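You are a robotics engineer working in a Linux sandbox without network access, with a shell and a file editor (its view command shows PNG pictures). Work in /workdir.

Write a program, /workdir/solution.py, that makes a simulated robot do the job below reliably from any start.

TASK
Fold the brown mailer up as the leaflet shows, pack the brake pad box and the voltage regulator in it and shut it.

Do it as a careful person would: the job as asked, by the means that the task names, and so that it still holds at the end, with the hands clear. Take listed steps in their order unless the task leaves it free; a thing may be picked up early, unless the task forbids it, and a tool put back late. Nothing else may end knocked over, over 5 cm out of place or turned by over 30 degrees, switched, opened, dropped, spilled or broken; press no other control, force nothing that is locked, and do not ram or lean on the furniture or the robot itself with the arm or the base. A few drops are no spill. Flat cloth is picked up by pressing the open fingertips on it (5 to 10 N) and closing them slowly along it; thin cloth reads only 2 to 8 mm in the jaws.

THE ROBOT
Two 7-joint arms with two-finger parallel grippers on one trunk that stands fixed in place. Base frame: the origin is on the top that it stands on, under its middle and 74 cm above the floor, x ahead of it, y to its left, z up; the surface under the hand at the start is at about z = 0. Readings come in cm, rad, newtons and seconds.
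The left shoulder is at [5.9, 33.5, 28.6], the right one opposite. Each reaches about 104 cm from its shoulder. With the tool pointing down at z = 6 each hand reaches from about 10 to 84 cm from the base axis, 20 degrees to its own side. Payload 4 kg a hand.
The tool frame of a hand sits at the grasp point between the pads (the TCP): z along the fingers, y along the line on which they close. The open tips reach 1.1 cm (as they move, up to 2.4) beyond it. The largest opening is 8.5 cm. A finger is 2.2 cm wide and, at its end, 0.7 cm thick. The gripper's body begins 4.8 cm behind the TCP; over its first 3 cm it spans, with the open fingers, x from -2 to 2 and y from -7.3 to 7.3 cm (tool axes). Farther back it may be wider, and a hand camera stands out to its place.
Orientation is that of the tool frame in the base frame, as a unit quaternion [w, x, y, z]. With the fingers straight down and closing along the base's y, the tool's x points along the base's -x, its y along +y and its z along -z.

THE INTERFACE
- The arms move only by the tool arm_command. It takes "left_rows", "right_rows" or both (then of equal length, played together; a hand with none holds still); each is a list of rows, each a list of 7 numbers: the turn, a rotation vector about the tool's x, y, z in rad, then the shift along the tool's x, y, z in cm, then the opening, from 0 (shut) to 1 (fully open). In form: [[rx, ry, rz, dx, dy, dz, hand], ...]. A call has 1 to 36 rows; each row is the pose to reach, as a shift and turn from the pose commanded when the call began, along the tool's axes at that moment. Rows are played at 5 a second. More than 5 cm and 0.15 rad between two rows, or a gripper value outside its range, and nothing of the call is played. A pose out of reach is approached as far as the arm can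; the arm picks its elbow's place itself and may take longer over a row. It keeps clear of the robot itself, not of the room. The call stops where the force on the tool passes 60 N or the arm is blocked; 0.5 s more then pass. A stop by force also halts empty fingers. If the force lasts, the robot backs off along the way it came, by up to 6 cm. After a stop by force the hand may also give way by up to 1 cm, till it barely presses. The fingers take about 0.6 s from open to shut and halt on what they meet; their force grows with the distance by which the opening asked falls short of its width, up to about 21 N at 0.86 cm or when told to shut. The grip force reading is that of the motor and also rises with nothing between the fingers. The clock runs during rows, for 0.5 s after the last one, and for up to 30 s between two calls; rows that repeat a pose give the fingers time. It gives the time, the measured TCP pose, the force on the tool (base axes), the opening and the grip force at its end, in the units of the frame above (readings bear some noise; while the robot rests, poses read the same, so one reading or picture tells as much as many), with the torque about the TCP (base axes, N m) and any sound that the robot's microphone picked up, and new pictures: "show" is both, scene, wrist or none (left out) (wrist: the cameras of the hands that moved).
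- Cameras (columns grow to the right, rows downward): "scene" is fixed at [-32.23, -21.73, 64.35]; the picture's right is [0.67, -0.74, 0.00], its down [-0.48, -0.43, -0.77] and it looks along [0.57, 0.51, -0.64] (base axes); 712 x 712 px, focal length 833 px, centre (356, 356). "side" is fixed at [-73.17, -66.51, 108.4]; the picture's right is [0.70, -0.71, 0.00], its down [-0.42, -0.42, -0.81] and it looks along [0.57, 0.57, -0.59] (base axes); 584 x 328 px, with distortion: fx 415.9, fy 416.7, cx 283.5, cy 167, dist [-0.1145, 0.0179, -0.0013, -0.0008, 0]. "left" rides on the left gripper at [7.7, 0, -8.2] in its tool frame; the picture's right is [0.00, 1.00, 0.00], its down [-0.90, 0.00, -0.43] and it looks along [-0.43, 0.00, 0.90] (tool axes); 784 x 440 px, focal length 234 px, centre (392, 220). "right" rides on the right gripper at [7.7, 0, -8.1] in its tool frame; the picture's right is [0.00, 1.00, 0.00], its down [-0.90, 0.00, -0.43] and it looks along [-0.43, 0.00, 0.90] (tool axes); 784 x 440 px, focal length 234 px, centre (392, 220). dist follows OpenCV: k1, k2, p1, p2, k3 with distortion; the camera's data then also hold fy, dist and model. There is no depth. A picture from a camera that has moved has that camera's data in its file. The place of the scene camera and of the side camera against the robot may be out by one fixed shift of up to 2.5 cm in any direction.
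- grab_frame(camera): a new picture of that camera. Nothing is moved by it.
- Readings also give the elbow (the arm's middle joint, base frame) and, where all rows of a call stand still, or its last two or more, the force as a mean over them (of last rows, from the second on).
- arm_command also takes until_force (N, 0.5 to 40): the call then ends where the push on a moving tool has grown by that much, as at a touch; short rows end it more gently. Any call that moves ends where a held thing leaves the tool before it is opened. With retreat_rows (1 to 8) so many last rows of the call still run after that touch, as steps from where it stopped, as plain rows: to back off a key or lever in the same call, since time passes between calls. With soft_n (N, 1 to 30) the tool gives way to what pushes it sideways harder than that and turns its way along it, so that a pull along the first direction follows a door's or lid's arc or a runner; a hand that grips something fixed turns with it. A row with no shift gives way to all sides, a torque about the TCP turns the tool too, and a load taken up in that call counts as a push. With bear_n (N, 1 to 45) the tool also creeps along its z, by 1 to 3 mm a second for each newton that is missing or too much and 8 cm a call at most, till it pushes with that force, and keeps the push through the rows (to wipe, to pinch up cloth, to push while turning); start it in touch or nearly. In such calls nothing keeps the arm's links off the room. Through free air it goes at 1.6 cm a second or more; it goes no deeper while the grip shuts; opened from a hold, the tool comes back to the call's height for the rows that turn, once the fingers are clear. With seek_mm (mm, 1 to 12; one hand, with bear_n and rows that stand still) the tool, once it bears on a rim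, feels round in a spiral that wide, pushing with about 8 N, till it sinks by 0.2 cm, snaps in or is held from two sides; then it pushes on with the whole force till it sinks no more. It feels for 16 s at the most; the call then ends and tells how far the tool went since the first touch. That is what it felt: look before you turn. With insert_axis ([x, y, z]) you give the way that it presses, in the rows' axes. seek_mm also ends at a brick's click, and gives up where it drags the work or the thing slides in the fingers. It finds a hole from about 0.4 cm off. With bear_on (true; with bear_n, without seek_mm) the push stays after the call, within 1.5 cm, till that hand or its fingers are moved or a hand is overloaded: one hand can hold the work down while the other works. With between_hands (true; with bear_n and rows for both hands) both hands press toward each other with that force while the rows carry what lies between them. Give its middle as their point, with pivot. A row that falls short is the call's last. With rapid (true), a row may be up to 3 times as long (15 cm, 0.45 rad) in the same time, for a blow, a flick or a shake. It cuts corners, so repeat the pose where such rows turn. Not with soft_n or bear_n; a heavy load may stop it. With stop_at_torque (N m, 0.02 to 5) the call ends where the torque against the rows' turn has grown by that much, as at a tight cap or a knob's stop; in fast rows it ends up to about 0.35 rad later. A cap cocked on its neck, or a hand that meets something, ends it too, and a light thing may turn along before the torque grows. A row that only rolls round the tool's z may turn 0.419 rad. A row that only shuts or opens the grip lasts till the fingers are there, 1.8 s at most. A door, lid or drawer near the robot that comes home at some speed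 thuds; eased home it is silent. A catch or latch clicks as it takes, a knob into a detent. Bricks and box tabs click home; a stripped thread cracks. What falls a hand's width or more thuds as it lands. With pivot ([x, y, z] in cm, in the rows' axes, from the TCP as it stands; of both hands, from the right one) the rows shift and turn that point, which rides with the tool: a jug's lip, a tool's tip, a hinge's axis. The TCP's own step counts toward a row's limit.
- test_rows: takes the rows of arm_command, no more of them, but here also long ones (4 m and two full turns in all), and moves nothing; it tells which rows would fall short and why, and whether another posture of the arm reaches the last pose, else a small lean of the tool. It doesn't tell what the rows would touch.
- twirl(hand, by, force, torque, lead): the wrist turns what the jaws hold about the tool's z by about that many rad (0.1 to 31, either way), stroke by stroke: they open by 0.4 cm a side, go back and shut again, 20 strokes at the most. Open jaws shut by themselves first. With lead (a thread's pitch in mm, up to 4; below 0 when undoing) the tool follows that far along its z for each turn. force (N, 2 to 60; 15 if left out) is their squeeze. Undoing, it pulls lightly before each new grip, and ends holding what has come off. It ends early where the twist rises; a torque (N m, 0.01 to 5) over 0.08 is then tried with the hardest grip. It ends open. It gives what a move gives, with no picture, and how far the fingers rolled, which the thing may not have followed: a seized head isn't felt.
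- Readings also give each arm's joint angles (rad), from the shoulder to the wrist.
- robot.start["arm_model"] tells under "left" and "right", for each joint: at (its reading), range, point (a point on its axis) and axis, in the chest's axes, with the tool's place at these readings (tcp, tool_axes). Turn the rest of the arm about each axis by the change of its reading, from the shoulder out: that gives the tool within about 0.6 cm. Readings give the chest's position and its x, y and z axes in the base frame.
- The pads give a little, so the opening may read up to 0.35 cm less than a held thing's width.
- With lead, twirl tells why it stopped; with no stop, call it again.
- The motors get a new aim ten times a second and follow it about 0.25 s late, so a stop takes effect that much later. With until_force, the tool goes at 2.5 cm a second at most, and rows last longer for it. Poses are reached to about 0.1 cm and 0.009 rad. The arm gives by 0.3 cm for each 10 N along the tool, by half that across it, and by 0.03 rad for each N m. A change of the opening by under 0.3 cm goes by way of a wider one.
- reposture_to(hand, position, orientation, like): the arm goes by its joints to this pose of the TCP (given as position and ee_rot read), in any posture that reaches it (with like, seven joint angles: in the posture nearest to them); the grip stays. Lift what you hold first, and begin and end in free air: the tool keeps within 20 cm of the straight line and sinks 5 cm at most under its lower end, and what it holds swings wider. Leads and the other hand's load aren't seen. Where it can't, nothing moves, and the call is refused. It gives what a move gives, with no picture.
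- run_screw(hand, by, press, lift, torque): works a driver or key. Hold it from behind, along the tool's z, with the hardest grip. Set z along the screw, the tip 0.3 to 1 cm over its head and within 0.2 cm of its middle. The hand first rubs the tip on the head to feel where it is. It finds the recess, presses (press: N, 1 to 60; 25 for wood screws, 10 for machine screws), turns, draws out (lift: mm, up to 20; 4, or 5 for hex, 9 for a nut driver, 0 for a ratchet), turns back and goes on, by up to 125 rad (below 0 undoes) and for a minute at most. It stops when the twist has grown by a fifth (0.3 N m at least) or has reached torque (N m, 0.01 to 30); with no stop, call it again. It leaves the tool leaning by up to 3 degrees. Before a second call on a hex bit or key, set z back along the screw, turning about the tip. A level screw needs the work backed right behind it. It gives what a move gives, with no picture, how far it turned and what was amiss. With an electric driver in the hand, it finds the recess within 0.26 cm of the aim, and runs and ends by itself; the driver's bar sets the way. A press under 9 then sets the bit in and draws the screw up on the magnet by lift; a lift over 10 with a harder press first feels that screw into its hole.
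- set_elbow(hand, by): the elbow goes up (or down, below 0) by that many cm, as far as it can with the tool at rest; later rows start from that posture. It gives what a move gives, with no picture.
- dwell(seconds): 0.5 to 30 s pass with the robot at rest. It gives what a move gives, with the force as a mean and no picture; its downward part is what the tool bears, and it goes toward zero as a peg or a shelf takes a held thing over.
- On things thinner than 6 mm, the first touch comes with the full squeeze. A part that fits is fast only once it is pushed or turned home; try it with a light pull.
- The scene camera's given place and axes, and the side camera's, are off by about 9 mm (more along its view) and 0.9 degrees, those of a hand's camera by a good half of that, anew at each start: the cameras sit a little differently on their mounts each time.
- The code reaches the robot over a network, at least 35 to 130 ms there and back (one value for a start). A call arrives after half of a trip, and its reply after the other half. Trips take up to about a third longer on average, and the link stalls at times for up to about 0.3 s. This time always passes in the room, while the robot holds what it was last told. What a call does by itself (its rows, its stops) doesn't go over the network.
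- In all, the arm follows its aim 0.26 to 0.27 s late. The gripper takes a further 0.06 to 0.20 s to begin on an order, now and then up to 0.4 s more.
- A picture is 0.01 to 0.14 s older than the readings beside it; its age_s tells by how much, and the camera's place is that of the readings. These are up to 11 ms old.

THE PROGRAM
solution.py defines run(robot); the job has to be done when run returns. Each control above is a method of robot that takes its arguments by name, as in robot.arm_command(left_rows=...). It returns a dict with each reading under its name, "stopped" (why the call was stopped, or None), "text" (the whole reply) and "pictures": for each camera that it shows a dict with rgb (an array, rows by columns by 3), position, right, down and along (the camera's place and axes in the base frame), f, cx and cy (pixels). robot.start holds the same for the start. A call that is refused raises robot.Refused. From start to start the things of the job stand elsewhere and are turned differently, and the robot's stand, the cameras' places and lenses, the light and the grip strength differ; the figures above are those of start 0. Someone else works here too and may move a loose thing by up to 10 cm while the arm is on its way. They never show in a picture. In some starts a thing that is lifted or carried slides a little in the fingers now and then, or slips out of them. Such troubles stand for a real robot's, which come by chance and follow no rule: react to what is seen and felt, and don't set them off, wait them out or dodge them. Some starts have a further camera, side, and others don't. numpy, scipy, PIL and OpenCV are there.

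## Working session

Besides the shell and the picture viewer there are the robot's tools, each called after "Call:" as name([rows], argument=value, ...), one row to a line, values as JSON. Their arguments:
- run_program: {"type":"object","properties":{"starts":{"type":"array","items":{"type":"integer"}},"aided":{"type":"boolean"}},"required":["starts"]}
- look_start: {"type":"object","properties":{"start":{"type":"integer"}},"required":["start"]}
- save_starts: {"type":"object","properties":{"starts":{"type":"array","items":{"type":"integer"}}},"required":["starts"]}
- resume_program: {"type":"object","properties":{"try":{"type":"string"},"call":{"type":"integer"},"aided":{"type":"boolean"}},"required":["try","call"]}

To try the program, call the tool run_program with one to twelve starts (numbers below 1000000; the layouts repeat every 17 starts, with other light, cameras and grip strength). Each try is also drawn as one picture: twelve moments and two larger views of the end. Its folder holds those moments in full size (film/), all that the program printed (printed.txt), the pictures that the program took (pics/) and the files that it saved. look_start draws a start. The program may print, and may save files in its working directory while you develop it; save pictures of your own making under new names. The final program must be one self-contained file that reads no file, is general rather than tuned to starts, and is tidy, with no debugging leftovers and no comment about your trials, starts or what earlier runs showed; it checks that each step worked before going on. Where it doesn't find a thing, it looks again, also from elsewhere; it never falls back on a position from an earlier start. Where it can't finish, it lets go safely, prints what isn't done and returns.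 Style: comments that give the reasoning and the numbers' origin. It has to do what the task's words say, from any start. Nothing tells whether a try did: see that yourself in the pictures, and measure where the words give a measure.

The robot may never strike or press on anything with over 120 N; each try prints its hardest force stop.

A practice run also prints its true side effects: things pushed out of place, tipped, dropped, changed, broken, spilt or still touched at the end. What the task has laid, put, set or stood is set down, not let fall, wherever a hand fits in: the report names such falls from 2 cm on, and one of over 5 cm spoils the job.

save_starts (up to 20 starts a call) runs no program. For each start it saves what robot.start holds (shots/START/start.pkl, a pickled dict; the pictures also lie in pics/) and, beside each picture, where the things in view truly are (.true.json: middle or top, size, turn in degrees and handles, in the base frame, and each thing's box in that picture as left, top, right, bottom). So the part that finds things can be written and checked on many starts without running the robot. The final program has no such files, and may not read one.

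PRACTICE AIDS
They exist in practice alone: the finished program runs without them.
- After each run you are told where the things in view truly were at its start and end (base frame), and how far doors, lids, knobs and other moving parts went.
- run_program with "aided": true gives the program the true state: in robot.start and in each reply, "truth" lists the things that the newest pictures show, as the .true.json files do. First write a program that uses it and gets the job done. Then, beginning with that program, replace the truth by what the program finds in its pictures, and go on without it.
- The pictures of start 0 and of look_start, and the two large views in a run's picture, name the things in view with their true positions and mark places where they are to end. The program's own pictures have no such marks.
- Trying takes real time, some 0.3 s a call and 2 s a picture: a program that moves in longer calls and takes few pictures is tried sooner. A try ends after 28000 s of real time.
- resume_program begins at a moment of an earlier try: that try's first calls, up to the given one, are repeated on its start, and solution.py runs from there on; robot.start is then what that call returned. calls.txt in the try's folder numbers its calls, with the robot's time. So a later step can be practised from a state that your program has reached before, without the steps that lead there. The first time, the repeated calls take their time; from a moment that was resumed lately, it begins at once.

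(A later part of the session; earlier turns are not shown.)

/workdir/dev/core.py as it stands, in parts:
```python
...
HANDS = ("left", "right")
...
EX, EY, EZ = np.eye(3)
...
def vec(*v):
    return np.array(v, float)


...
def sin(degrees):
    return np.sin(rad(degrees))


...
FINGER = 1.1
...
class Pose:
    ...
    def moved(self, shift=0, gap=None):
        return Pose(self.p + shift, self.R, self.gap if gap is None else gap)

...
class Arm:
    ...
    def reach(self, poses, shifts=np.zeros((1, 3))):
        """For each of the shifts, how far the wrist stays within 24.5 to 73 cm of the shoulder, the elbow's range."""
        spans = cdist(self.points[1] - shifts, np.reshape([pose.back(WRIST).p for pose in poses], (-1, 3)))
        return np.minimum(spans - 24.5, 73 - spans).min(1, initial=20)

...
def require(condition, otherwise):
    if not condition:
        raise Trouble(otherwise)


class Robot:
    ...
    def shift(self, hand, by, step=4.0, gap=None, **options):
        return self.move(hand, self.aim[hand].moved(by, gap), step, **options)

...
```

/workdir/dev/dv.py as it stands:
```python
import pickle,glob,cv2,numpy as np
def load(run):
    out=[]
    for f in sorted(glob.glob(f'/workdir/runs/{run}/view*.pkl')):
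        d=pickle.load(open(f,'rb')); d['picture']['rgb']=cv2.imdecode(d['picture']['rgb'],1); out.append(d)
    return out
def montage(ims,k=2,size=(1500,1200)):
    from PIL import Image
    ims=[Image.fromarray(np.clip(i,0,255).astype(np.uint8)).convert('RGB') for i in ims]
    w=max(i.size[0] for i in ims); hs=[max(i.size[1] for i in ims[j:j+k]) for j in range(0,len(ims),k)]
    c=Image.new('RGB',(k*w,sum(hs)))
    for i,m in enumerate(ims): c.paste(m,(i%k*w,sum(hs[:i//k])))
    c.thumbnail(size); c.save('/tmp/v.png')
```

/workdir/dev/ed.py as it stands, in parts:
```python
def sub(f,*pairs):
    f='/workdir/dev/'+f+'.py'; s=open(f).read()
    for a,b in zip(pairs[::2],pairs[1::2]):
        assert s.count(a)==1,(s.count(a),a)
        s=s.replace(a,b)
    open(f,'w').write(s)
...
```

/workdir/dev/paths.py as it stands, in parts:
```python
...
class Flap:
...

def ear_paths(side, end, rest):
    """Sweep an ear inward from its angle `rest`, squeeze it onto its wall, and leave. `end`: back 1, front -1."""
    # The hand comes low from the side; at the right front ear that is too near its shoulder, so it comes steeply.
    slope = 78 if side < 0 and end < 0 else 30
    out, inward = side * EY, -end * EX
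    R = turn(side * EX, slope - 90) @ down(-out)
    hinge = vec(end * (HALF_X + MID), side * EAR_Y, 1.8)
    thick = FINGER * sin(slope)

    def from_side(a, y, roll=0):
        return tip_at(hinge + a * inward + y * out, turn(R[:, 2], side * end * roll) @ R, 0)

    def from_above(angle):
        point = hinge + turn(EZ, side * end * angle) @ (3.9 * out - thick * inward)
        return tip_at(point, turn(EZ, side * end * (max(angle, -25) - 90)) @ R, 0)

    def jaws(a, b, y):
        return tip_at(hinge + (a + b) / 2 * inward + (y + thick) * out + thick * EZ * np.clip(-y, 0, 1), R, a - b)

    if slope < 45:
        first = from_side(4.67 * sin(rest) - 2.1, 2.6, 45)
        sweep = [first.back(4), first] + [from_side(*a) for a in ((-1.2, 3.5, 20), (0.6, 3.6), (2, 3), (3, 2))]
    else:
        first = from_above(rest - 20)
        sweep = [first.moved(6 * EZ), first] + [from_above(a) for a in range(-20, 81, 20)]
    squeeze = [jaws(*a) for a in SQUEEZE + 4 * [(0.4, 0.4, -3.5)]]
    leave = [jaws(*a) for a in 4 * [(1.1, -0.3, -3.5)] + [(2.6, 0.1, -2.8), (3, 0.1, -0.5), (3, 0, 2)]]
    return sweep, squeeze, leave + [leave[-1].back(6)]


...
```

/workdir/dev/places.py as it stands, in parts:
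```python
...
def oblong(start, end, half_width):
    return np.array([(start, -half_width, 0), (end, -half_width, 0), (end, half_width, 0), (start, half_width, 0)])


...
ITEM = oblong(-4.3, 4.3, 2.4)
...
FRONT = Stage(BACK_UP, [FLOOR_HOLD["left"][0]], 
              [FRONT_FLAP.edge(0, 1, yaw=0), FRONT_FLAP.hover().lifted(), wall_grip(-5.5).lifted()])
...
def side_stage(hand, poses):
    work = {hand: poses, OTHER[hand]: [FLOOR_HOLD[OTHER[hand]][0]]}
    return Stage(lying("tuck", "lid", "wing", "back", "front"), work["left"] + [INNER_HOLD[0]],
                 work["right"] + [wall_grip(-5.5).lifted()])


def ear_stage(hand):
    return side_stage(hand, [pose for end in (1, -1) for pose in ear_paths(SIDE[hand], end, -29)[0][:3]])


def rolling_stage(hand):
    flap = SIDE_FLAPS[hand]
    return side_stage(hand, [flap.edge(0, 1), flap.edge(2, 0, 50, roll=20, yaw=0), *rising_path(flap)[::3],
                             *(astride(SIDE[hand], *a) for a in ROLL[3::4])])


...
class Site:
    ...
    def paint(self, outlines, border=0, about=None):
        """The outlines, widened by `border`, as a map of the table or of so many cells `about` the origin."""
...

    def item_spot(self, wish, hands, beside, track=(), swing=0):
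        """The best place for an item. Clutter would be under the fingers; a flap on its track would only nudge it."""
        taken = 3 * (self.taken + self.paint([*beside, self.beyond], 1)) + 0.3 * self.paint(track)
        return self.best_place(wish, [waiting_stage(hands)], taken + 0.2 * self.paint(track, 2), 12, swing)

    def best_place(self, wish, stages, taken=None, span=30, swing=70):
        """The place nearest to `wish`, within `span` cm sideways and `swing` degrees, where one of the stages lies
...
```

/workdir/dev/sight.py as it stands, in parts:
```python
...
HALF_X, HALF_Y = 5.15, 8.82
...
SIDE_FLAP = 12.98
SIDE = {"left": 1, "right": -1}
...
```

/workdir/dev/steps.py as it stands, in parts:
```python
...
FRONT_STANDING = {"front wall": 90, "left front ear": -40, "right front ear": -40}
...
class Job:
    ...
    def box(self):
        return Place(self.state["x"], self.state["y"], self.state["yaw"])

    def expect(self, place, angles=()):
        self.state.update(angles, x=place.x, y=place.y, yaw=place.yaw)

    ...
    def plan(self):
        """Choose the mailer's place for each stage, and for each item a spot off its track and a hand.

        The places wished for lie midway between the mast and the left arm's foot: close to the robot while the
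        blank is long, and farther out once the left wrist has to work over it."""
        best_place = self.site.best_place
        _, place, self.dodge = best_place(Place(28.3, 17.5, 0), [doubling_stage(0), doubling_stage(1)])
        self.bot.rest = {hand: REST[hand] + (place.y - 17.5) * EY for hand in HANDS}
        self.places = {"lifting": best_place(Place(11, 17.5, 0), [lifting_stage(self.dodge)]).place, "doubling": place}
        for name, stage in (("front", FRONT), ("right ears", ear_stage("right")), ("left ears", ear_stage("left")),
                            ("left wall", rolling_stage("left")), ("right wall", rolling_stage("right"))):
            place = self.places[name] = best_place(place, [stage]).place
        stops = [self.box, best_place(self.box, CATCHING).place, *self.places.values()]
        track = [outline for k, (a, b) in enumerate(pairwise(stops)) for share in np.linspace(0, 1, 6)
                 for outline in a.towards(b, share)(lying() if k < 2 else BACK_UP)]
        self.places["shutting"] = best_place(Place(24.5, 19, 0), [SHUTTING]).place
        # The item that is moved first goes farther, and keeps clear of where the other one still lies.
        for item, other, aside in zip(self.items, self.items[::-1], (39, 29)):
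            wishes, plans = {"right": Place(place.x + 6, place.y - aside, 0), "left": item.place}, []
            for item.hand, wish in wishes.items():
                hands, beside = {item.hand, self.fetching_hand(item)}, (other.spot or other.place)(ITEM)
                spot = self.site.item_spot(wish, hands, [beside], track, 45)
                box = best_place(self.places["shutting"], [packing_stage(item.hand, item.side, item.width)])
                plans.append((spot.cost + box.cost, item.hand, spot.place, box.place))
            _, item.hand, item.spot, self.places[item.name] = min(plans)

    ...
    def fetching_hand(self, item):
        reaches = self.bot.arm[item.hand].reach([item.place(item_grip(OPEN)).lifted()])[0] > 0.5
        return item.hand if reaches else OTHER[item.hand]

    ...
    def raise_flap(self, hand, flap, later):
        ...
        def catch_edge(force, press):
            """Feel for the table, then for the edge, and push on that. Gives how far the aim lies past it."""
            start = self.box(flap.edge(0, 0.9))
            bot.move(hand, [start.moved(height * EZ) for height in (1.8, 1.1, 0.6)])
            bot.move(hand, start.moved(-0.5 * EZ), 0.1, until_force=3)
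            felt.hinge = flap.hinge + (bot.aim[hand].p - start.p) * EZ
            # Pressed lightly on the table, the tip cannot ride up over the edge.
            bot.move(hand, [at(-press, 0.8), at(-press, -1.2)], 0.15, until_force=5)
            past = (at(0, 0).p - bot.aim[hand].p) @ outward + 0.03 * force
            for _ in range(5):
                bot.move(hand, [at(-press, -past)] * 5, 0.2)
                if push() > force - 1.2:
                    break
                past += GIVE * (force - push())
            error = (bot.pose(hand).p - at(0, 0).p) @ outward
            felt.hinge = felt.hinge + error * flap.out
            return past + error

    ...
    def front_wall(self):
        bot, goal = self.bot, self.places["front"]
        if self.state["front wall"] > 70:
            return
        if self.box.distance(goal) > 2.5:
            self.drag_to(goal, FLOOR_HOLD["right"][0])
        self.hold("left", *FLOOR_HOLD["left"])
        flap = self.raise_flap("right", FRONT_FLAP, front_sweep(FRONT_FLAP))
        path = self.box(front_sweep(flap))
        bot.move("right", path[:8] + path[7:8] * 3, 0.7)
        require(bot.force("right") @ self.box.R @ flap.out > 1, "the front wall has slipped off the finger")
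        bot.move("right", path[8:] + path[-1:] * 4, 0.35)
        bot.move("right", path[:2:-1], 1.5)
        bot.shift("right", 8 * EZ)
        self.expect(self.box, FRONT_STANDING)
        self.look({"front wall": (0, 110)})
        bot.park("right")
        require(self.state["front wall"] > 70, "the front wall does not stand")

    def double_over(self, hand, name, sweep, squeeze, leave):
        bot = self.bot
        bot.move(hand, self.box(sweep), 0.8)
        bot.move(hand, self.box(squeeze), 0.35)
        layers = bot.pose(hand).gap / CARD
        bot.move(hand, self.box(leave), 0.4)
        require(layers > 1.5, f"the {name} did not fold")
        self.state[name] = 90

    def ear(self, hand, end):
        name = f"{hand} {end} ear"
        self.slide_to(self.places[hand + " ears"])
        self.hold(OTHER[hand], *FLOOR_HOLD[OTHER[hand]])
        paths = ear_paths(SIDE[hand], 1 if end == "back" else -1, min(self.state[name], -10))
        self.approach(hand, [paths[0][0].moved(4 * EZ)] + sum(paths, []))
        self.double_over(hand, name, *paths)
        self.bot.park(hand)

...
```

View /workdir/runs/060_start19/film.png

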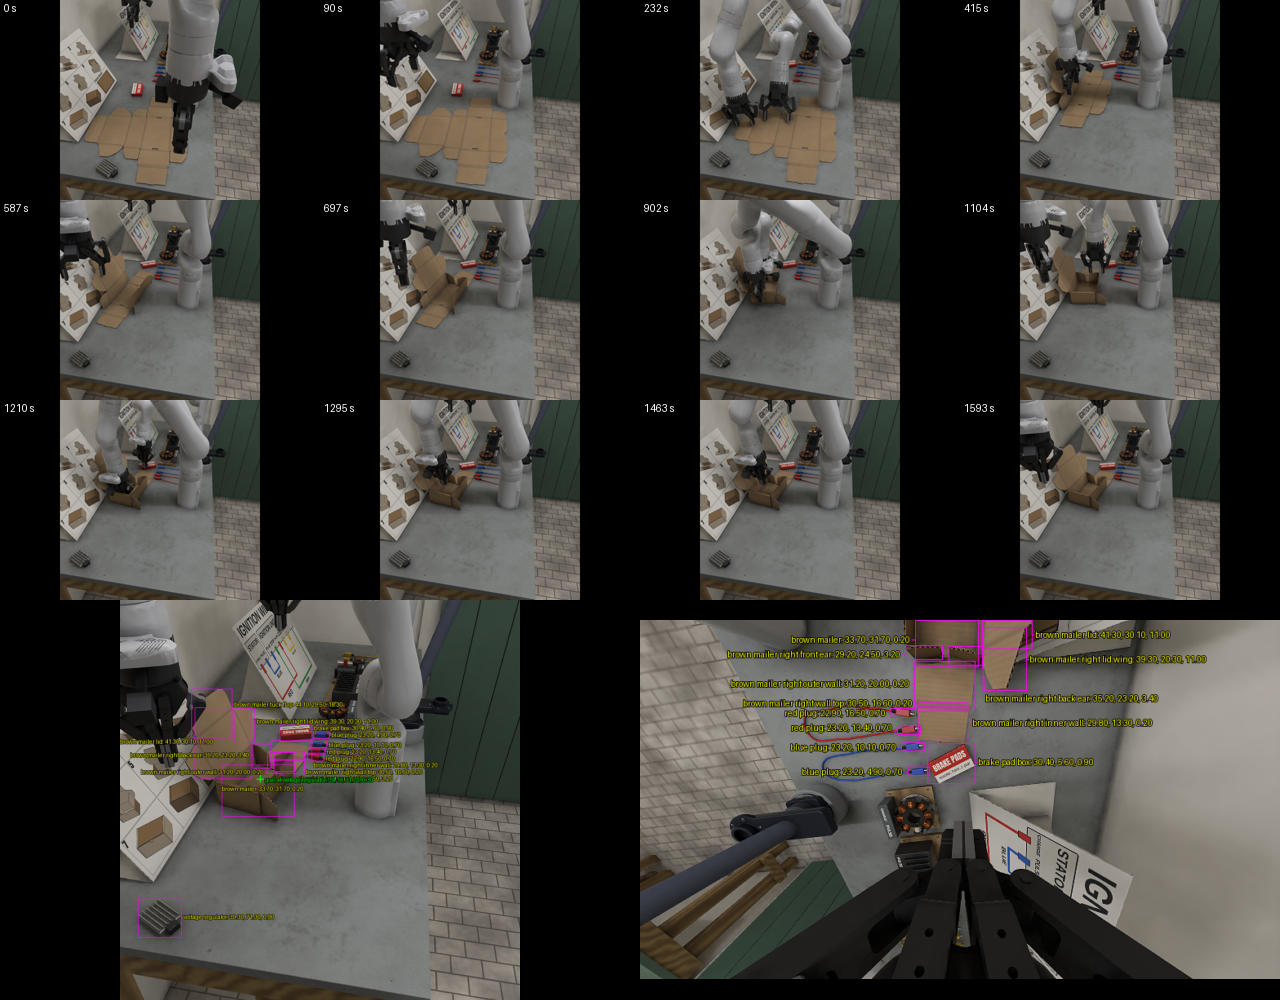

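```bash
cd /workdir/dev; mkdir -p bak60; cp core.py sight.py paths.py places.py steps.py bak60/; cat ed.py; cat t6.py; grep -h "double_over:1621" ../runs/0{58,59,60}_start*/log.txt | grep -o ' w[0-9.]*' | sort | uniq -c | awk '{printf "%s:%s ",$2,$1}'; echo; grep -h "feel_lid" ../runs/060_start*/log.txt | cut -c1-120 | head -20
```

```text
def sub(f,*pairs):
    f='/workdir/dev/'+f+'.py'; s=open(f).read()
    for a,b in zip(pairs[::2],pairs[1::2]):
        assert s.count(a)==1,(s.count(a),a)
        s=s.replace(a,b)
    open(f,'w').write(s)
def swap(f,start,end,new):
    f='/workdir/dev/'+f+'.py'; s=open(f).read(); a=s.index(start); b=s.index(end,a+1) if end else len(s)
    open(f,'w').write(s[:a]+new+s[b:])
exec(open('/workdir/dev/vt.py').read())
import types
F=lambda P:f'({P.x:.0f} {P.y:.0f} {P.yaw:.0f})'
def job(f):
    d,V=rd(f); s=int(f.split('start')[1].split('/')[0])
    J=Job(types.SimpleNamespace(start=pickle.load(open(f'/workdir/shots/{s%17}/start.pkl','rb'))))
    J.state=dict.fromkeys(CREASES,0.); J.state.update({k:d['truth'][k] for k in('x','y','yaw')}); lf=find_stand(V[1:],J.box.y)[1]
    if 'errors' in d:
        for v,e in zip(V,d['errors']): v.camera.error=e
    else:
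        cams=[V[0].camera,V[1].camera,V[-1].camera]
        for k,v in enumerate(V): v.camera=cams[0 if k==0 else 2 if k>=len(V)-2 else 1]
        fit_outline(V,J.state,{'x':.1,'y':.1,'yaw':.2},cams)
    for i in J.items: q=d['things'][i.name]; i.place=Place(*q['centre'][:2],q['yaw'])
    J.stands=[lf,Place(32.75,{0:-47,4:-47,2:-22}.get(s%17,-52)+1,0)]; J.site=Site(V,J.stands,J.box(lying())+[i.place(ITEM) for i in J.items],J.bot.arm)
    pp=J.site.item_spot; J.costs=[]
    def p2(*a): o=pp(*a); J.costs.append('%.0f'%o[0]); return o
    J.site.item_spot=p2
    J.plan(); return s,J
if __name__=='__main__':
  for f in sorted(sum([glob.glob(f'/workdir/runs/{r}/survey*.pkl') for r in sys.argv[1:]],[])):
    s,J=job(f); _,c,k=J.site.best_place(J.box,CATCHING,swing=20)
    print(s,F(J.box),F(c),k,'|',*dict.fromkeys(map(F,J.places.values())),J.dodge,*[F(i.place)+J.fetching_hand(i)[0]+F(i.spot)+i.hand[0] for i in J.items],*J.costs)
w0.72:2 w0.73:2 w0.74:3 w0.75:11 w0.76:12 w0.77:9 w0.78:3 w0.79:4 w0.80:5 w0.81:2 w0.83:1 w0.85:1 w0.87:2 w2.95:1 
  420 feel_lid:1735 R [21.4 18.8 8.6] err[0.01 0.01 0.63] w0.00 touch  | 
  421 feel_lid:1737 R [21.4 18.8 8.6] F[-1 -3 9] w0.00   | 
  436 feel_lid:1735 R [21.4 19.3 8.6] err[-0.01 0.03 0.61] w0.00 touch  | 
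  437 feel_lid:1737 R [21.4 19.3 8.6] F[-1 -3 9] w0.00   | 
  472 feel_lid:1735 R [22.1 19.7 8.6] err[-0.01 -0.01 0.63] w0.02 touch  | 
  473 feel_lid:1737 R [22.1 19.7 8.6] F[-1 -3 9] w0.02   | 
  442 feel_lid:1735 R [21.1 19.2 8.6] err[-0.05 -0.02 0.63] w0.02 touch  | 
  443 feel_lid:1737 R [21.1 19.2 8.6] F[-1 -4 9] w0.02   | 
  458 feel_lid:1735 R [21.7 19.4 8.6] err[0.01 -0.03 0.64] w0.00 touch  | 
  459 feel_lid:1737 R [21.7 19.4 8.6] F[-1 -3 9] w0.00   | 
  502 feel_lid:1735 R [20.7 19.1 8.6] err[-0 0.02 0.63] w0.00 touch  | 
  503 feel_lid:1737 R [20.7 19.2 8.6] F[-1 -3 10] w0.00   | 
  439 feel_lid:1735 R [21.4 18.8 8.6] err[0.03 0.03 0.62] w0.00 touch  | 
  440 feel_lid:1737 R [21.4 18.8 8.6] F[-1 -3 9] w0.00   | 
  432 feel_lid:1735 R [21.6 19 8.6] err[0.04 -0.04 0.63] w0.01 touch  | 
  433 feel_lid:1737 R [21.6 19 8.6] F[-1 -4 9] w0.01   | 
  433 feel_lid:1735 R [21.5 18.4 8.6] err[0.02 0.06 0.63] w0.00 touch  | 
  434 feel_lid:1737 R [21.5 18.4 8.6] F[-0 -2 9] w0.00   | 
```

```bash
cd /workdir/dev; ./L s19 346:470 | sed 's/stops so far: 1, the hardest at 62 N//' | grep -v "park:\|views_from" | cut -c1-170
```

```text
== 060_start19
STEP 346 roll over the left side wall 849.0 1520
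 349 travel:360 L [34.7 54.1 10.4] w0.02  | box 35.8 30.3 10
 352 LOOK q[0.68, 0.68] 35.6 30.4 10 ERR -0.20 0.08 -0.62 lFe+168 rFe-11
 353 approach:1370 L [33.8 54.4 10.4] w0.02 
 354 catch_edge:1460 L [33.8 54.4 3 ] w0.02 
 355 catch_edge:1461 L [33.9 54.3 2.4] err[0.02 0.02 0.5 ] w0.02 touch 
 356 catch_edge:1464 L [34 53.4 2.4] err[-0.21 1.12 0.08] F[0 -1 2] w0.02 touch 
 357 catch_edge:1467 L [34 53.3 2.4] err[-0.05 0.22 0.09] F[-1 4 3] w0.02 
 358 catch_edge:1467 L [34 53.3 2.4] err[-0.09 0.45 0.09] F[-1 7 2] w0.02 
 359 catch_edge:1467 L [34 53.3 2.4] err[-0.12 0.55 0.12] F[-2 8 1] w0.02 
 360 lift_edge:1478 L [34.7 53.5 3.1] err[-0.11 0.53 0.03] F[-1 8 -0] w0.02  | lT=4 lI=4
 361 lift_edge:1484 L [34.9 53.9 2.5] F[-1 0 2] w0.02  | lO=6
 362 raise_flap:1500 L [34.9 53.9 2.5] err[-0.01 0.23 0.09] F[-2 2 2] w0.02 
 363 side_wall:1649 L [34.6 41.8 12.4] w0.02  | lO=83
 364 side_wall:1649 L [35.4 38.2 11.3] F[-1 2 1] w0.02  | lBe=108 lO=92 lT=28 lI=13
 365 side_wall:1650 L [35.4 38.3 3.8] err[0.05 -0.21 0.2 ] F[0 -8 6] w2.54  | lBe=89 lO=89 lT=95 lI=67
 366 side_wall:1652 L [35.5 38.4 3.9] err[0.12 -0.41 0.28] F[1 -10 8] w2.43  | box 35.8 30.4 10 lI=70
 367 side_wall:1656 L [35.4 38.7 3.8] err[0.07 0.08 0.24] w1.94 STOP in row 34 (left hand): the held thing left the tool; the commanded pose is now the  | box 35.8 30.6 1
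 368 side_wall:1656 L [35.4 38.8 3.8] err[0.19 -0.64 0.19] w1.94 STOP in row 7 (left hand): the held thing left the tool; the commanded pose is now the 
 369 side_wall:1656 L [35.4 38.8 3.8] err[0.17 -0.69 0.17] w1.92 STOP in row 7 (left hand): the held thing left the tool; the commanded pose is now the  | lI=91
 370 side_wall:1656 L [35.3 39.2 3.6] err[0.09 -0.29 -0.03] F[-1 -6 -0] w1.87  | box 35.8 30.7 10 lT=72 lI=102
 371 side_wall:1656 L [35.3 39.3 3.6] w1.75  | lT=70 lI=108
 372 side_wall:1658 L [35.3 39.2 3.6] err[-0.06 0.48 -0.02] F[-1 5 -0] w0.98  | lI=110
 373 side_wall:1664 L [35.4 38.7 10.6] w1.84  | lO=51 lT=52 lI=64
 374 side_wall:1668 L [35.4 38.7 10.6] w0.02 
 375 side_wall:1669 L [35.4 38.7 9.2] err[0.05 -0.02 0.94] w0.02 touch  | box 35.7 30.7 10
 376 side_wall:1670 L [35.4 38.6 9 ] err[0.06 -0.15 -0.18] F[-2 -2 18] w0.02  | box 35.8 30.7 10 lBe=92 lT=48 lI=72
 377 lift:300 L [35.3 38.8 10.4] err[-0.06 0.24 -0.66] w0.02  | lBe=90 lI=65
PRINT Trying to roll over the left side wall: the left side wall's tab did not click home
 379 let_go:1409 R [37.8 23.3 2.3] err[-0.03 -0.18 -6.01] F[0 0 2] w8.48 STOP in row 7 (right hand): the held thing left the tool; the commanded pose is now the  | box 35
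 380 let_go:1409 R [37.9 23.4 8.2] w8.48 
 383 travel:360 R [28.1 13.4 20.1] w8.50 
 389 travel:360 L [35.9 47.3 19.9] w8.46  | maile [53.9 42.6 13.3] -91.0
 393 LOOK q[0.84] 35.4 30.5 10 lO=50 lT=33 lI=78 ERR -0.06 -0.11 -0.28 lFe+167 lT-15 lI+13 rFe-11 rBe-11
 395 travel:360 R [38.2 23.4 9.4] w8.50 
 398 LOOK q[0.71] 35.3 30.6 10 ERR -0.23 -0.01 -0.33 lFe+167 lT-15 lI+14 rFe-11 rBe-12
 399 approach:1370 R [38 23.5 9.4] w8.50 
 400 bear:1377 R [38 23.5 1.8] w8.50 
 401 bear:1379 R [38.1 23.7 1.3] err[0.05 0.26 -0.42] F[-5 -8 24] w8.50 
 404 travel:360 L [34.1 44.1 13 ] w8.46 
 407 LOOK q[0.6, 0.6] 35.4 30.7 9 ERR -0.10 0.09 -0.71 lFe+167 lT-16 lI+14 rFe-12
 408 approach:1370 L [34.4 44.2 13 ] w8.46  | box 35.5 30.7 10
 409 side_wall:1650 L [35.4 38.5 5.5] w3.93  | box 35.6 30.7 10 lO=86 lT=62 lI=74
 410 side_wall:1650 L [35.3 38.8 3.7] w2.11  | lO=89 lT=73 lI=94
 411 side_wall:1652 L [35.2 39.1 3.7] w1.85  | lI=99
 412 side_wall:1656 L [35.2 39 3.6] w1.85 
 413 side_wall:1656 L [35.2 39.3 3.6] w1.85  | lT=70 lI=108
 414 side_wall:1656 L [35.2 39.6 3.7] w1.85  | box 35.6 30.8 10 lT=74 lI=105
 415 side_wall:1658 L [35.2 39.3 3.6] err[-0.05 0.24 -0.01] F[-1 3 -0] w0.96  | lT=77
 416 side_wall:1664 L [35.2 39.1 10.6] w1.84  | lI=102
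 417 side_wall:1668 L [35.2 39.1 10.5] w0.01 
 418 side_wall:1669 L [35.3 39.1 9.1] err[0.03 -0.01 0.84] w0.01 touch heard: click  | lT=82 lI=97
 419 side_wall:1670 L [35.3 39 8.9] err[0.04 -0.07 -0.19] F[-3 -0 18] w0.01  | lT=93 lI=86
 420 lift:300 L [35.1 39 10.3] err[-0.15 0.03 -0.65] w0.01 
STEP 421 roll over the right side wall 1079.5 1865
 422 lift:300 R [38.2 23.6 1.4] err[0.13 -0.13 -1.94] F[1 1 3] w8.50 
 423 lift:300 R [38.2 23.5 2.1] err[0.08 -0.2 -3.2 ] w8.50 STOP in row 2 (right hand): the held thing left the tool; the commanded pose is now the  | box 35.6 30.7 10
 424 lift:300 R [38 23.7 5.3] w8.50 
 428 travel:360 R [30.9 26.5 10.8] w4.47 
 431 LOOK q[0.81] 35.6 30.7 9 ERR -0.02 -0.04 -0.57 lFe+167 rFe-11 rBe-11
 432 approach:1370 R [31.1 26.4 10.9] w4.47 
 433 pinch:1404 R [31.1 26.4 6 ] w0.28  | box 35.6 30.5 9 F=90
 434 slide_to:1441 R [27.6 29 6 ] w0.28  | box 33.3 31.4 -10
 435 let_go:1409 R [27.6 29 8.9] w3.98 
 439 LOOK q[0.9] 33.3 31.3 -11 ERR -0.03 -0.09 -0.53 lFe+167 rFe-11 rBe-10
 441 travel:360 L [34.2 36.4 10.8] w0.01 
 444 LOOK q[0.82] 33.3 31.3 -11 ERR -0.05 -0.11 -0.47 lFe+167 rFe-11 rBe-11
 445 approach:1370 L [34.2 36.4 10.9] w0.01 
 446 bear:1377 L [34.1 36.4 3.2] w0.01 
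 447 bear:1379 L [34.1 36.4 2.8] err[-0.08 0.01 -0.39] F[-5 -1 31] w0.01  | L=-18
 450 travel:360 R [31.1 7.5 10.4] w0.00 
 453 LOOK q[0.75] 33.3 31.3 -11 ERR 0.02 -0.12 -0.33 lFe+167 rFe-11 rBe-10
 454 approach:1370 R [31.1 7.5 10.4] w0.00 
 455 catch_edge:1460 R [31.2 7.5 4.2] err[0.03 0.16 1.18] F[-3 -6 23] w0.00 
 456 catch_edge:1461 R [31.2 7.5 4.2] err[0.04 0.14 2.3 ] w0.00 touch 
 457 catch_edge:1464 R [31.2 7.5 4.2] err[-0.43 -1.96 0.08] F[0 -0 3] w0.00 touch 
 458 catch_edge:1467 R [31.2 7.6 4.2] F[-0 -2 5] w0.00 
 459 catch_edge:1467 R [31.3 8 4.2] F[-0 -2 5] w0.00  | brake [30.5 4.1 0.9] 30.0
 460 catch_edge:1467 R [31.4 8.4 4.2] F[0 -2 5] w0.00 
 461 catch_edge:1467 R [31.5 8.7 4.2] F[0 -2 5] w0.00  | box 33.4 31.4 -10 brake [30.6 4.8 0.9] 30.0
 462 catch_edge:1467 R [31.5 9 4.2] F[-1 -3 6] w0.00 
 463 lift_edge:1478 R [32.3 9.2 4.8] w0.00 
 464 catch_edge:1460 R [31.2 7.6 4.2] err[0.02 0.25 1.19] F[-3 -4 23] w0.00 
 465 catch_edge:1461 R [31.2 7.5 4.2] err[0.04 0.11 2.31] w0.00 touch 
 466 catch_edge:1464 R [31.2 7.6 4.2] err[-0.4 -1.8 0.13] F[-2 -1 3] w0.00 touch 
 467 catch_edge:1467 R [31.2 7.8 4.2] err[-0.08 -0.14 0.13] F[-2 -2 5] w0.00  | box 33.4 31.4 -11
 468 catch_edge:1467 R [31.3 8 4.2] err[-0.08 -0.18 0.13] F[-2 -3 6] w0.00 
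 469 catch_edge:1467 R [31.4 8.4 4.2] err[-0.08 -0.18 0.14] F[-1 -3 6] w0.00 
 470 catch_edge:1467 R [31.4 8.7 4.2] err[-0.14 -0.18 0.11] F[-2 -3 6] w0.00 
```

```bash
cd /workdir/dev; cat > /tmp/e.py <<'EOF'
from ed import *
sub('paths','''def ear_paths(side, end, rest):
    """Sweep an ear inward from its angle `rest`, squeeze it onto its wall, and leave. `end`: back 1, front -1."""
    # The hand comes low from the side; at the right front ear that is too near its shoulder, so it comes steeply.
    slope = 78 if side < 0 and end < 0 else 30
''','''def ear_paths(side, end, rest, steep=False):
    """Sweep an ear inward from its angle `rest`, squeeze it onto its wall, and leave. `end`: back 1, front -1.
    The hand comes low from the side, or `steep` where that would bring its wrist too near its shoulder."""
    slope = 78 if steep else 30
''','''    if slope < 45:
        first = from_side(4.67 * sin(rest) - 2.1, 2.6, 45)
        sweep = [first.back(4), first] + [from_side(*a) for a in ((-1.2, 3.5, 20), (0.6, 3.6), (2, 3), (3, 2))]
    else:
        first = from_above(rest - 20)
        sweep = [first.moved(6 * EZ), first] + [from_above(a) for a in range(-20, 81, 20)]
''','''    if steep:
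        first = from_above(rest - 20)
        sweep = [first.moved(6 * EZ), first] + [from_above(a) for a in range(-20, 81, 20)]
    else:
        first = from_side(4.67 * sin(rest) - 2.1, 2.6, 45)
        sweep = [first.back(4), first] + [from_side(*a) for a in ((-1.2, 3.5, 20), (0.6, 3.6), (2, 3), (3, 2))]
''')
sub('places','''def ear_stage(hand):
    return side_stage(hand, [pose for end in (1, -1) for pose in ear_paths(SIDE[hand], end, -29)[0][:3]])
''','''def ear_stage(hand, steep=False):
    back, front = ear_paths(SIDE[hand], 1, -29), ear_paths(SIDE[hand], -1, -29, steep)
    return side_stage(hand, back[0][:3] + front[0][:3] + front[2][-1:])
''','''BOX = [''','''# The strip in which the fingers work on the side flaps, with their own width beyond each end.
FLAP_STRIP = oblong(0.5, 4.5, HALF_Y + SIDE_FLAP + 2 * FINGER)
BOX = [''','''    def item_spot(self, wish, hands, beside, track=(), swing=0):''','''    def item_spot(self, wish, hands, beside, track=(), span=12, swing=0):''','''self.paint(track, 2), 12, swing)''','''self.paint(track, 2), span, swing)''')
sub('steps','''        for name, stage in (("front", FRONT), ("right ears", ear_stage("right")), ("left ears", ear_stage("left")),
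                            ("left wall", rolling_stage("left")), ("right wall", rolling_stage("right"))):
            place = self.places[name] = best_place(place, [stage]).place
''','''        for name, *stages in (("front", FRONT), ("right ears", ear_stage("right"), ear_stage("right", steep=True)),
                              ("left ears", ear_stage("left")), ("left wall", rolling_stage("left")),
                              ("right wall", rolling_stage("right"))):
            place = self.places[name] = best_place(place, stages).place
''','''                hands, beside = {item.hand, self.fetching_hand(item)}, (other.spot or other.place)(ITEM)
                spot = self.site.item_spot(wish, hands, [beside], track, 45)
''','''                spot = self.site.item_spot(wish, {item.hand, self.fetching_hand(item)}, beside, track, 20, 45)
''','''"left": item.place}, []
''','''"left": item.place}, []
            beside = [(other.spot or other.place)(ITEM)] + [self.places[hand + " wall"](FLAP_STRIP) for hand in HANDS]
''','''        if self.state["front wall"] > 70:
            return
''','''        if self.state["front wall"] > 70:
            self.expect(self.box, FRONT_STANDING)
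            return
''','''        bot.shift("right", 8 * EZ)
''','''        bot.shift("right", self.box.R @ vec(0, flap.detour, 6))
''','''        require(layers > 1.5, f"the {name} did not fold")''','''        require(1.5 < layers < 4.5, f"the {name} did not fold")''',
'''        paths = ear_paths(SIDE[hand], 1 if end == "back" else -1, min(self.state[name], -10))
''','''        low, steep = (ear_paths(SIDE[hand], 1 if end == "back" else -1, min(self.state[name], -10), steep)
                      for steep in (False, True))
        paths = steep if name == "right front ear" and self.bot.arm[hand].reach(self.box(sum(low, [])))[0] < 0.5 else low
''','''            felt.hinge = flap.hinge + (bot.aim[hand].p - start.p) * EZ
''','''            require(bot.aim[hand].p[2] < start.p[2] + 0.9, f"something lies at the edge of the {flap.name}")
            felt.hinge = flap.hinge + (bot.aim[hand].p - start.p) * EZ
''')
EOF
PYTHONPATH=. python3 /tmp/e.py; cat vt.py | head -20; time python3 t6.py '060_start*'; grep -h SURVEY ../runs/060_start{33,38,4?}/log.txt | sed 's/.*places//'
```

```text
import os,sys,time,pickle,glob; os.chdir('/tmp')
for f in ('core','sight','paths','places','steps'): exec(compile(open(f'/workdir/dev/{f}.py').read(),f+'.py','exec'))
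sys.path.insert(0,'/workdir/dev')
from dv import montage
def rd(f):
    d=pickle.load(open(f if f[0]=='/' else glob.glob('/workdir/runs/'+f+'*.pkl')[0],'rb')); V=[]
    for s in d['views']:
        c=Camera(1,1); vars(c).update(s['cam']); p=dict(s['picture'],rgb=cv2.imdecode(s['picture']['rgb'],1)); V.append(View(p,c,s['balls'])); V[-1].rgb=p['rgb']
    return d,V
def overlay(v,state=None,zoom=1):
    im=v.rgb*(0.55+0.45*v.open[...,None])*1.2; im=cv2.resize(np.clip(im,0,255).astype(np.uint8),None,fx=zoom,fy=zoom,interpolation=cv2.INTER_CUBIC)
    if state:
        flat,p,n=v.outline(panel_frames(state)); m=v.card_edge(p,n,3)
        for q,e in zip(p,m): cv2.circle(im,tuple(np.int32(((q+.5)*zoom-.5)*4)),5,(0,255,0) if abs(e)<1 else (255,255,0) if abs(e)<2 else (255,0,0),-1,shift=2)
    return im
19 (16 54 5) (10 53 5) 1 | (20 36 55) (32 34 5) (34 30 10) (32 36 -10) (30 36 0) (33 32 -10) (30 27 -10) (30 29 -10) 1 (30 29 98)r(31 4 5)r (29 73 155)l(39 71 155)l 162 250 241 34
2 (16 54 5) (10 53 5) 1 | (20 36 55) (32 34 5) (35 30 5) (32 36 -10) (31 36 0) (33 34 -10) (30 27 -10) (30 29 -10) 1 (30 29 98)r(31 4 5)r (29 73 155)l(39 71 155)l 55 257 213 34
33 (8 16 14) (8 16 14) 0 | (11 18 0) (28 18 0) (29 16 5) (24 19 0) 0 (27 -2 12)r(35 -22 0)r (22 37 -36)l(35 -12 0)r 7 29 -0 486
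38 (10 17 -2) (10 17 -2) 0 | (11 18 0) (28 18 0) (24 19 0) 0 (33 -4 -15)r(31 -20 0)r (19 45 132)l(34 -12 0)r 20 25 14 43
42 (10 17 26) (10 17 26) 0 | (11 18 0) (28 18 0) (24 19 0) 0 (32 -1 85)r(34 -22 0)r (31 38 -52)l(34 -12 0)r 3 24 14 461
43 (13 15 -0) (8 14 -0) 0 | (11 18 0) (28 18 0) (24 19 0) 0 (31 -4 -25)r(34 -22 0)r (25 40 -47)l(34 -12 0)r 3 25 14 365
44 (12 16 17) (8 15 17) 0 | (11 18 0) (28 18 0) (29 18 5) (24 19 0) 0 (30 -3 85)r(35 -20 0)r (25 42 49)l(35 -10 0)r 2 26 0 160
45 (14 16 25) (10 15 25) 0 | (11 18 0) (28 18 0) (24 19 0) 0 (34 -12 97)r(34 -22 0)r (26 38 170)l(34 -12 0)r 3 17 14 586
46 (12 17 -23) (10 17 -23) 0 | (11 18 0) (28 18 0) (24 19 0) 0 (29 -4 29)r(34 -22 0)r (34 36 81)l(34 -12 0)r 3 25 14 422
47 (9 18 10) (9 18 10) 0 | (11 18 0) (28 18 0) (24 19 0) 0 (34 -3 -90)r(34 -22 0)r (27 36 -18)l(34 -12 0)r 3 24 14 152
48 (6 16 -8) (6 16 -8) 0 | (11 18 0) (28 18 0) (24 19 0) 0 (30 0 14)r(34 -22 0)r (21 41 147)l(34 -12 0)r 3 29 14 441
53 (16 54 5) (10 53 5) 1 | (20 36 55) (32 36 5) (34 30 10) (32 36 -10) (31 36 0) (33 34 -10) (30 28 -15) 1 (30 29 98)r(31 4 0)r (29 73 155)l(39 71 155)l 97 216 136 34
 (11.0 17.5 0) (28.3 17.5 0) (29.3 16.5 5) (24.5 19.0 0) 0 (27.2 -1.5 193)>(35.3 -22.5 0)r (21.6 36.4 323)>(35.3 -12.5 0)r
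 (11.0 17.5 0) (28.3 17.5 0) (24.5 19.0 0) 0 (33.1 -3.5 345)>(32.3 -20.5 0)r (19.1 43.8 312)>(34.3 -11.5 0)r
 (11.0 17.5 0) (28.3 17.5 0) (24.5 19.0 0) 0 (32.0 -0.8 266)>(34.3 -21.5 0)r (30.1 38.5 309)>(34.3 -11.5 0)r
 (11.0 17.5 0) (28.3 17.5 0) (24.5 19.0 0) 0 (31.0 -4.4 336)>(34.3 -21.5 0)r (24.5 39.6 314)>(34.3 -11.5 0)r
 (11.0 17.5 0) (28.3 17.5 0) (29.3 18.5 5) (24.5 19.0 0) 0 (29.8 -2.9 265)>(35.3 -20.5 0)r (24.6 41.6 49)>(35.3 -10.5 0)r
 (11.0 17.5 0) (28.3 17.5 0) (24.5 19.0 0) 0 (33.6 -9.5 280)>(34.3 -21.5 0)r (27.0 37.5 171)>(34.3 -11.5 0)r
 (11.0 17.5 0) (28.3 17.5 0) (24.5 19.0 0) 0 (28.6 -4.0 209)>(34.3 -21.5 0)r (33.9 35.8 81)>(34.3 -11.5 0)r
 (11.0 17.5 0) (28.3 17.5 0) (24.5 19.0 0) 0 (34.2 -3.5 270)>(34.3 -21.5 0)r (26.2 35.5 343)>(34.3 -11.5 0)r
 (11.0 17.5 0) (28.3 17.5 0) (24.5 19.0 0) 0 (30.2 0.0 194)>(34.3 -21.5 0)r (21.4 40.5 148)>(34.3 -11.5 0)r
real	1m58.976s
user	1m57.712s
sys	0m1.106s
```

```bash
cd /workdir/dev; cat t11.py; cat t10.py; python3 t11.py 060_start19; python3 t10.py 060_start19
```

```text
__name__='x'; exec(open('/workdir/dev/t6.py').read())
ims=[]
for r in sys.argv[1:]:
    f=glob.glob(f'/workdir/runs/{r}/survey*.pkl')[0]; s,J=job(f); S=J.site
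    ims.append(np.uint8(np.dstack([S.paint([i.spot(ITEM) for i in J.items]),S.paint(J.places['right wall'](BACK_UP)+J.places['lifting'](lying())),0*S.taken])*120+S.taken[...,None]*130)[::-1,::-1])
d,V=rd(f); ims.append(cv2.resize(V[-2].rgb[...,::-1],(640,360)))
cv2.imwrite('/tmp/v.png',np.vstack(ims))
__name__='x'; exec(open('/workdir/dev/t6.py').read())
s,J=job(glob.glob(f'/workdir/runs/{sys.argv[1]}/survey*.pkl')[0]); S=J.site
def show(n,P,g):
    cov=(S.paint(P(g.outlines),.75)*S.taken).sum()/16
    print(n,F(P),'cov %.1f'%cov,*[h[0]+' '+' '.join('%.0f/%.1f'%(J.bot.arm[h].reach([p])[0],S.clearance([p])[0]) for p in P(getattr(g,h))) for h in HANDS],sep=' | ')
G={'lifting':lifting_stage(J.dodge),'doubling':doubling_stage(J.dodge),'front':FRONT,'right ears':ear_stage('right'),'left ears':ear_stage('left'),'left wall':rolling_stage('left'),'right wall':rolling_stage('right'),'shutting':SHUTTING}
for i in J.items: G[i.name]=packing_stage(i.hand,i.side,i.width)
for n,g in G.items(): show(n,J.places[n],g)
for a in sys.argv[2:]:
    n,*p=a.split(','); show(n,Place(*map(float,p)),G[n])
lifting | (20 36 55) | cov 0.0 | l 20/6.2 4/6.2 | r 15/2.1
doubling | (32 34 5) | cov 0.8 | l 3/5.1 3/6.6 | r 20/7.7 2/0.1 4/0.4
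front | (34 30 10) | cov 0.4 | l 6/6.0 | r 12/1.6 12/5.8 5/11.3
right ears | (32 36 -10) | cov 1.6 | l 7/5.7 9/7.1 | r 13/-0.1 17/-0.1 14/1.9 6/3.8 10/3.2 9/6.2 5/9.2 1/5.4
left ears | (30 36 0) | cov 0.0 | l 15/2.8 18/1.8 19/4.1 20/15.0 20/12.4 20/14.5 20/13.6 6/9.9 | r 7/9.4 2/4.4
left wall | (30 36 0) | cov 0.0 | l 14/8.4 14/4.7 20/7.9 20/11.4 19/15.0 13/12.4 7/10.7 6/9.9 | r 7/9.4 2/4.4
right wall | (33 32 -10) | cov 0.1 | l 8/4.7 9/6.2 | r 20/4.3 15/0.1 8/2.4 13/7.1 18/9.4 20/10.9 10/8.9 3/6.9
shutting | (30 27 -10) | cov 4.1 | l 13/1.0 20/4.7 20/3.3 20/2.9 20/3.0 20/4.7 20/11.2 | r 7/0.7 3/3.6 6/-0.0 6/5.2 10/3.8 11/3.3 11/3.4 8/5.5 1/9.6 9/0.2 8/8.3
brake pad box | (30 29 -10) | cov 0.0 | l  | r 15/7.1 13/5.0
voltage regulator | (30 29 -10) | cov 0.0 | l 2/7.0 7/5.0 | r 
```

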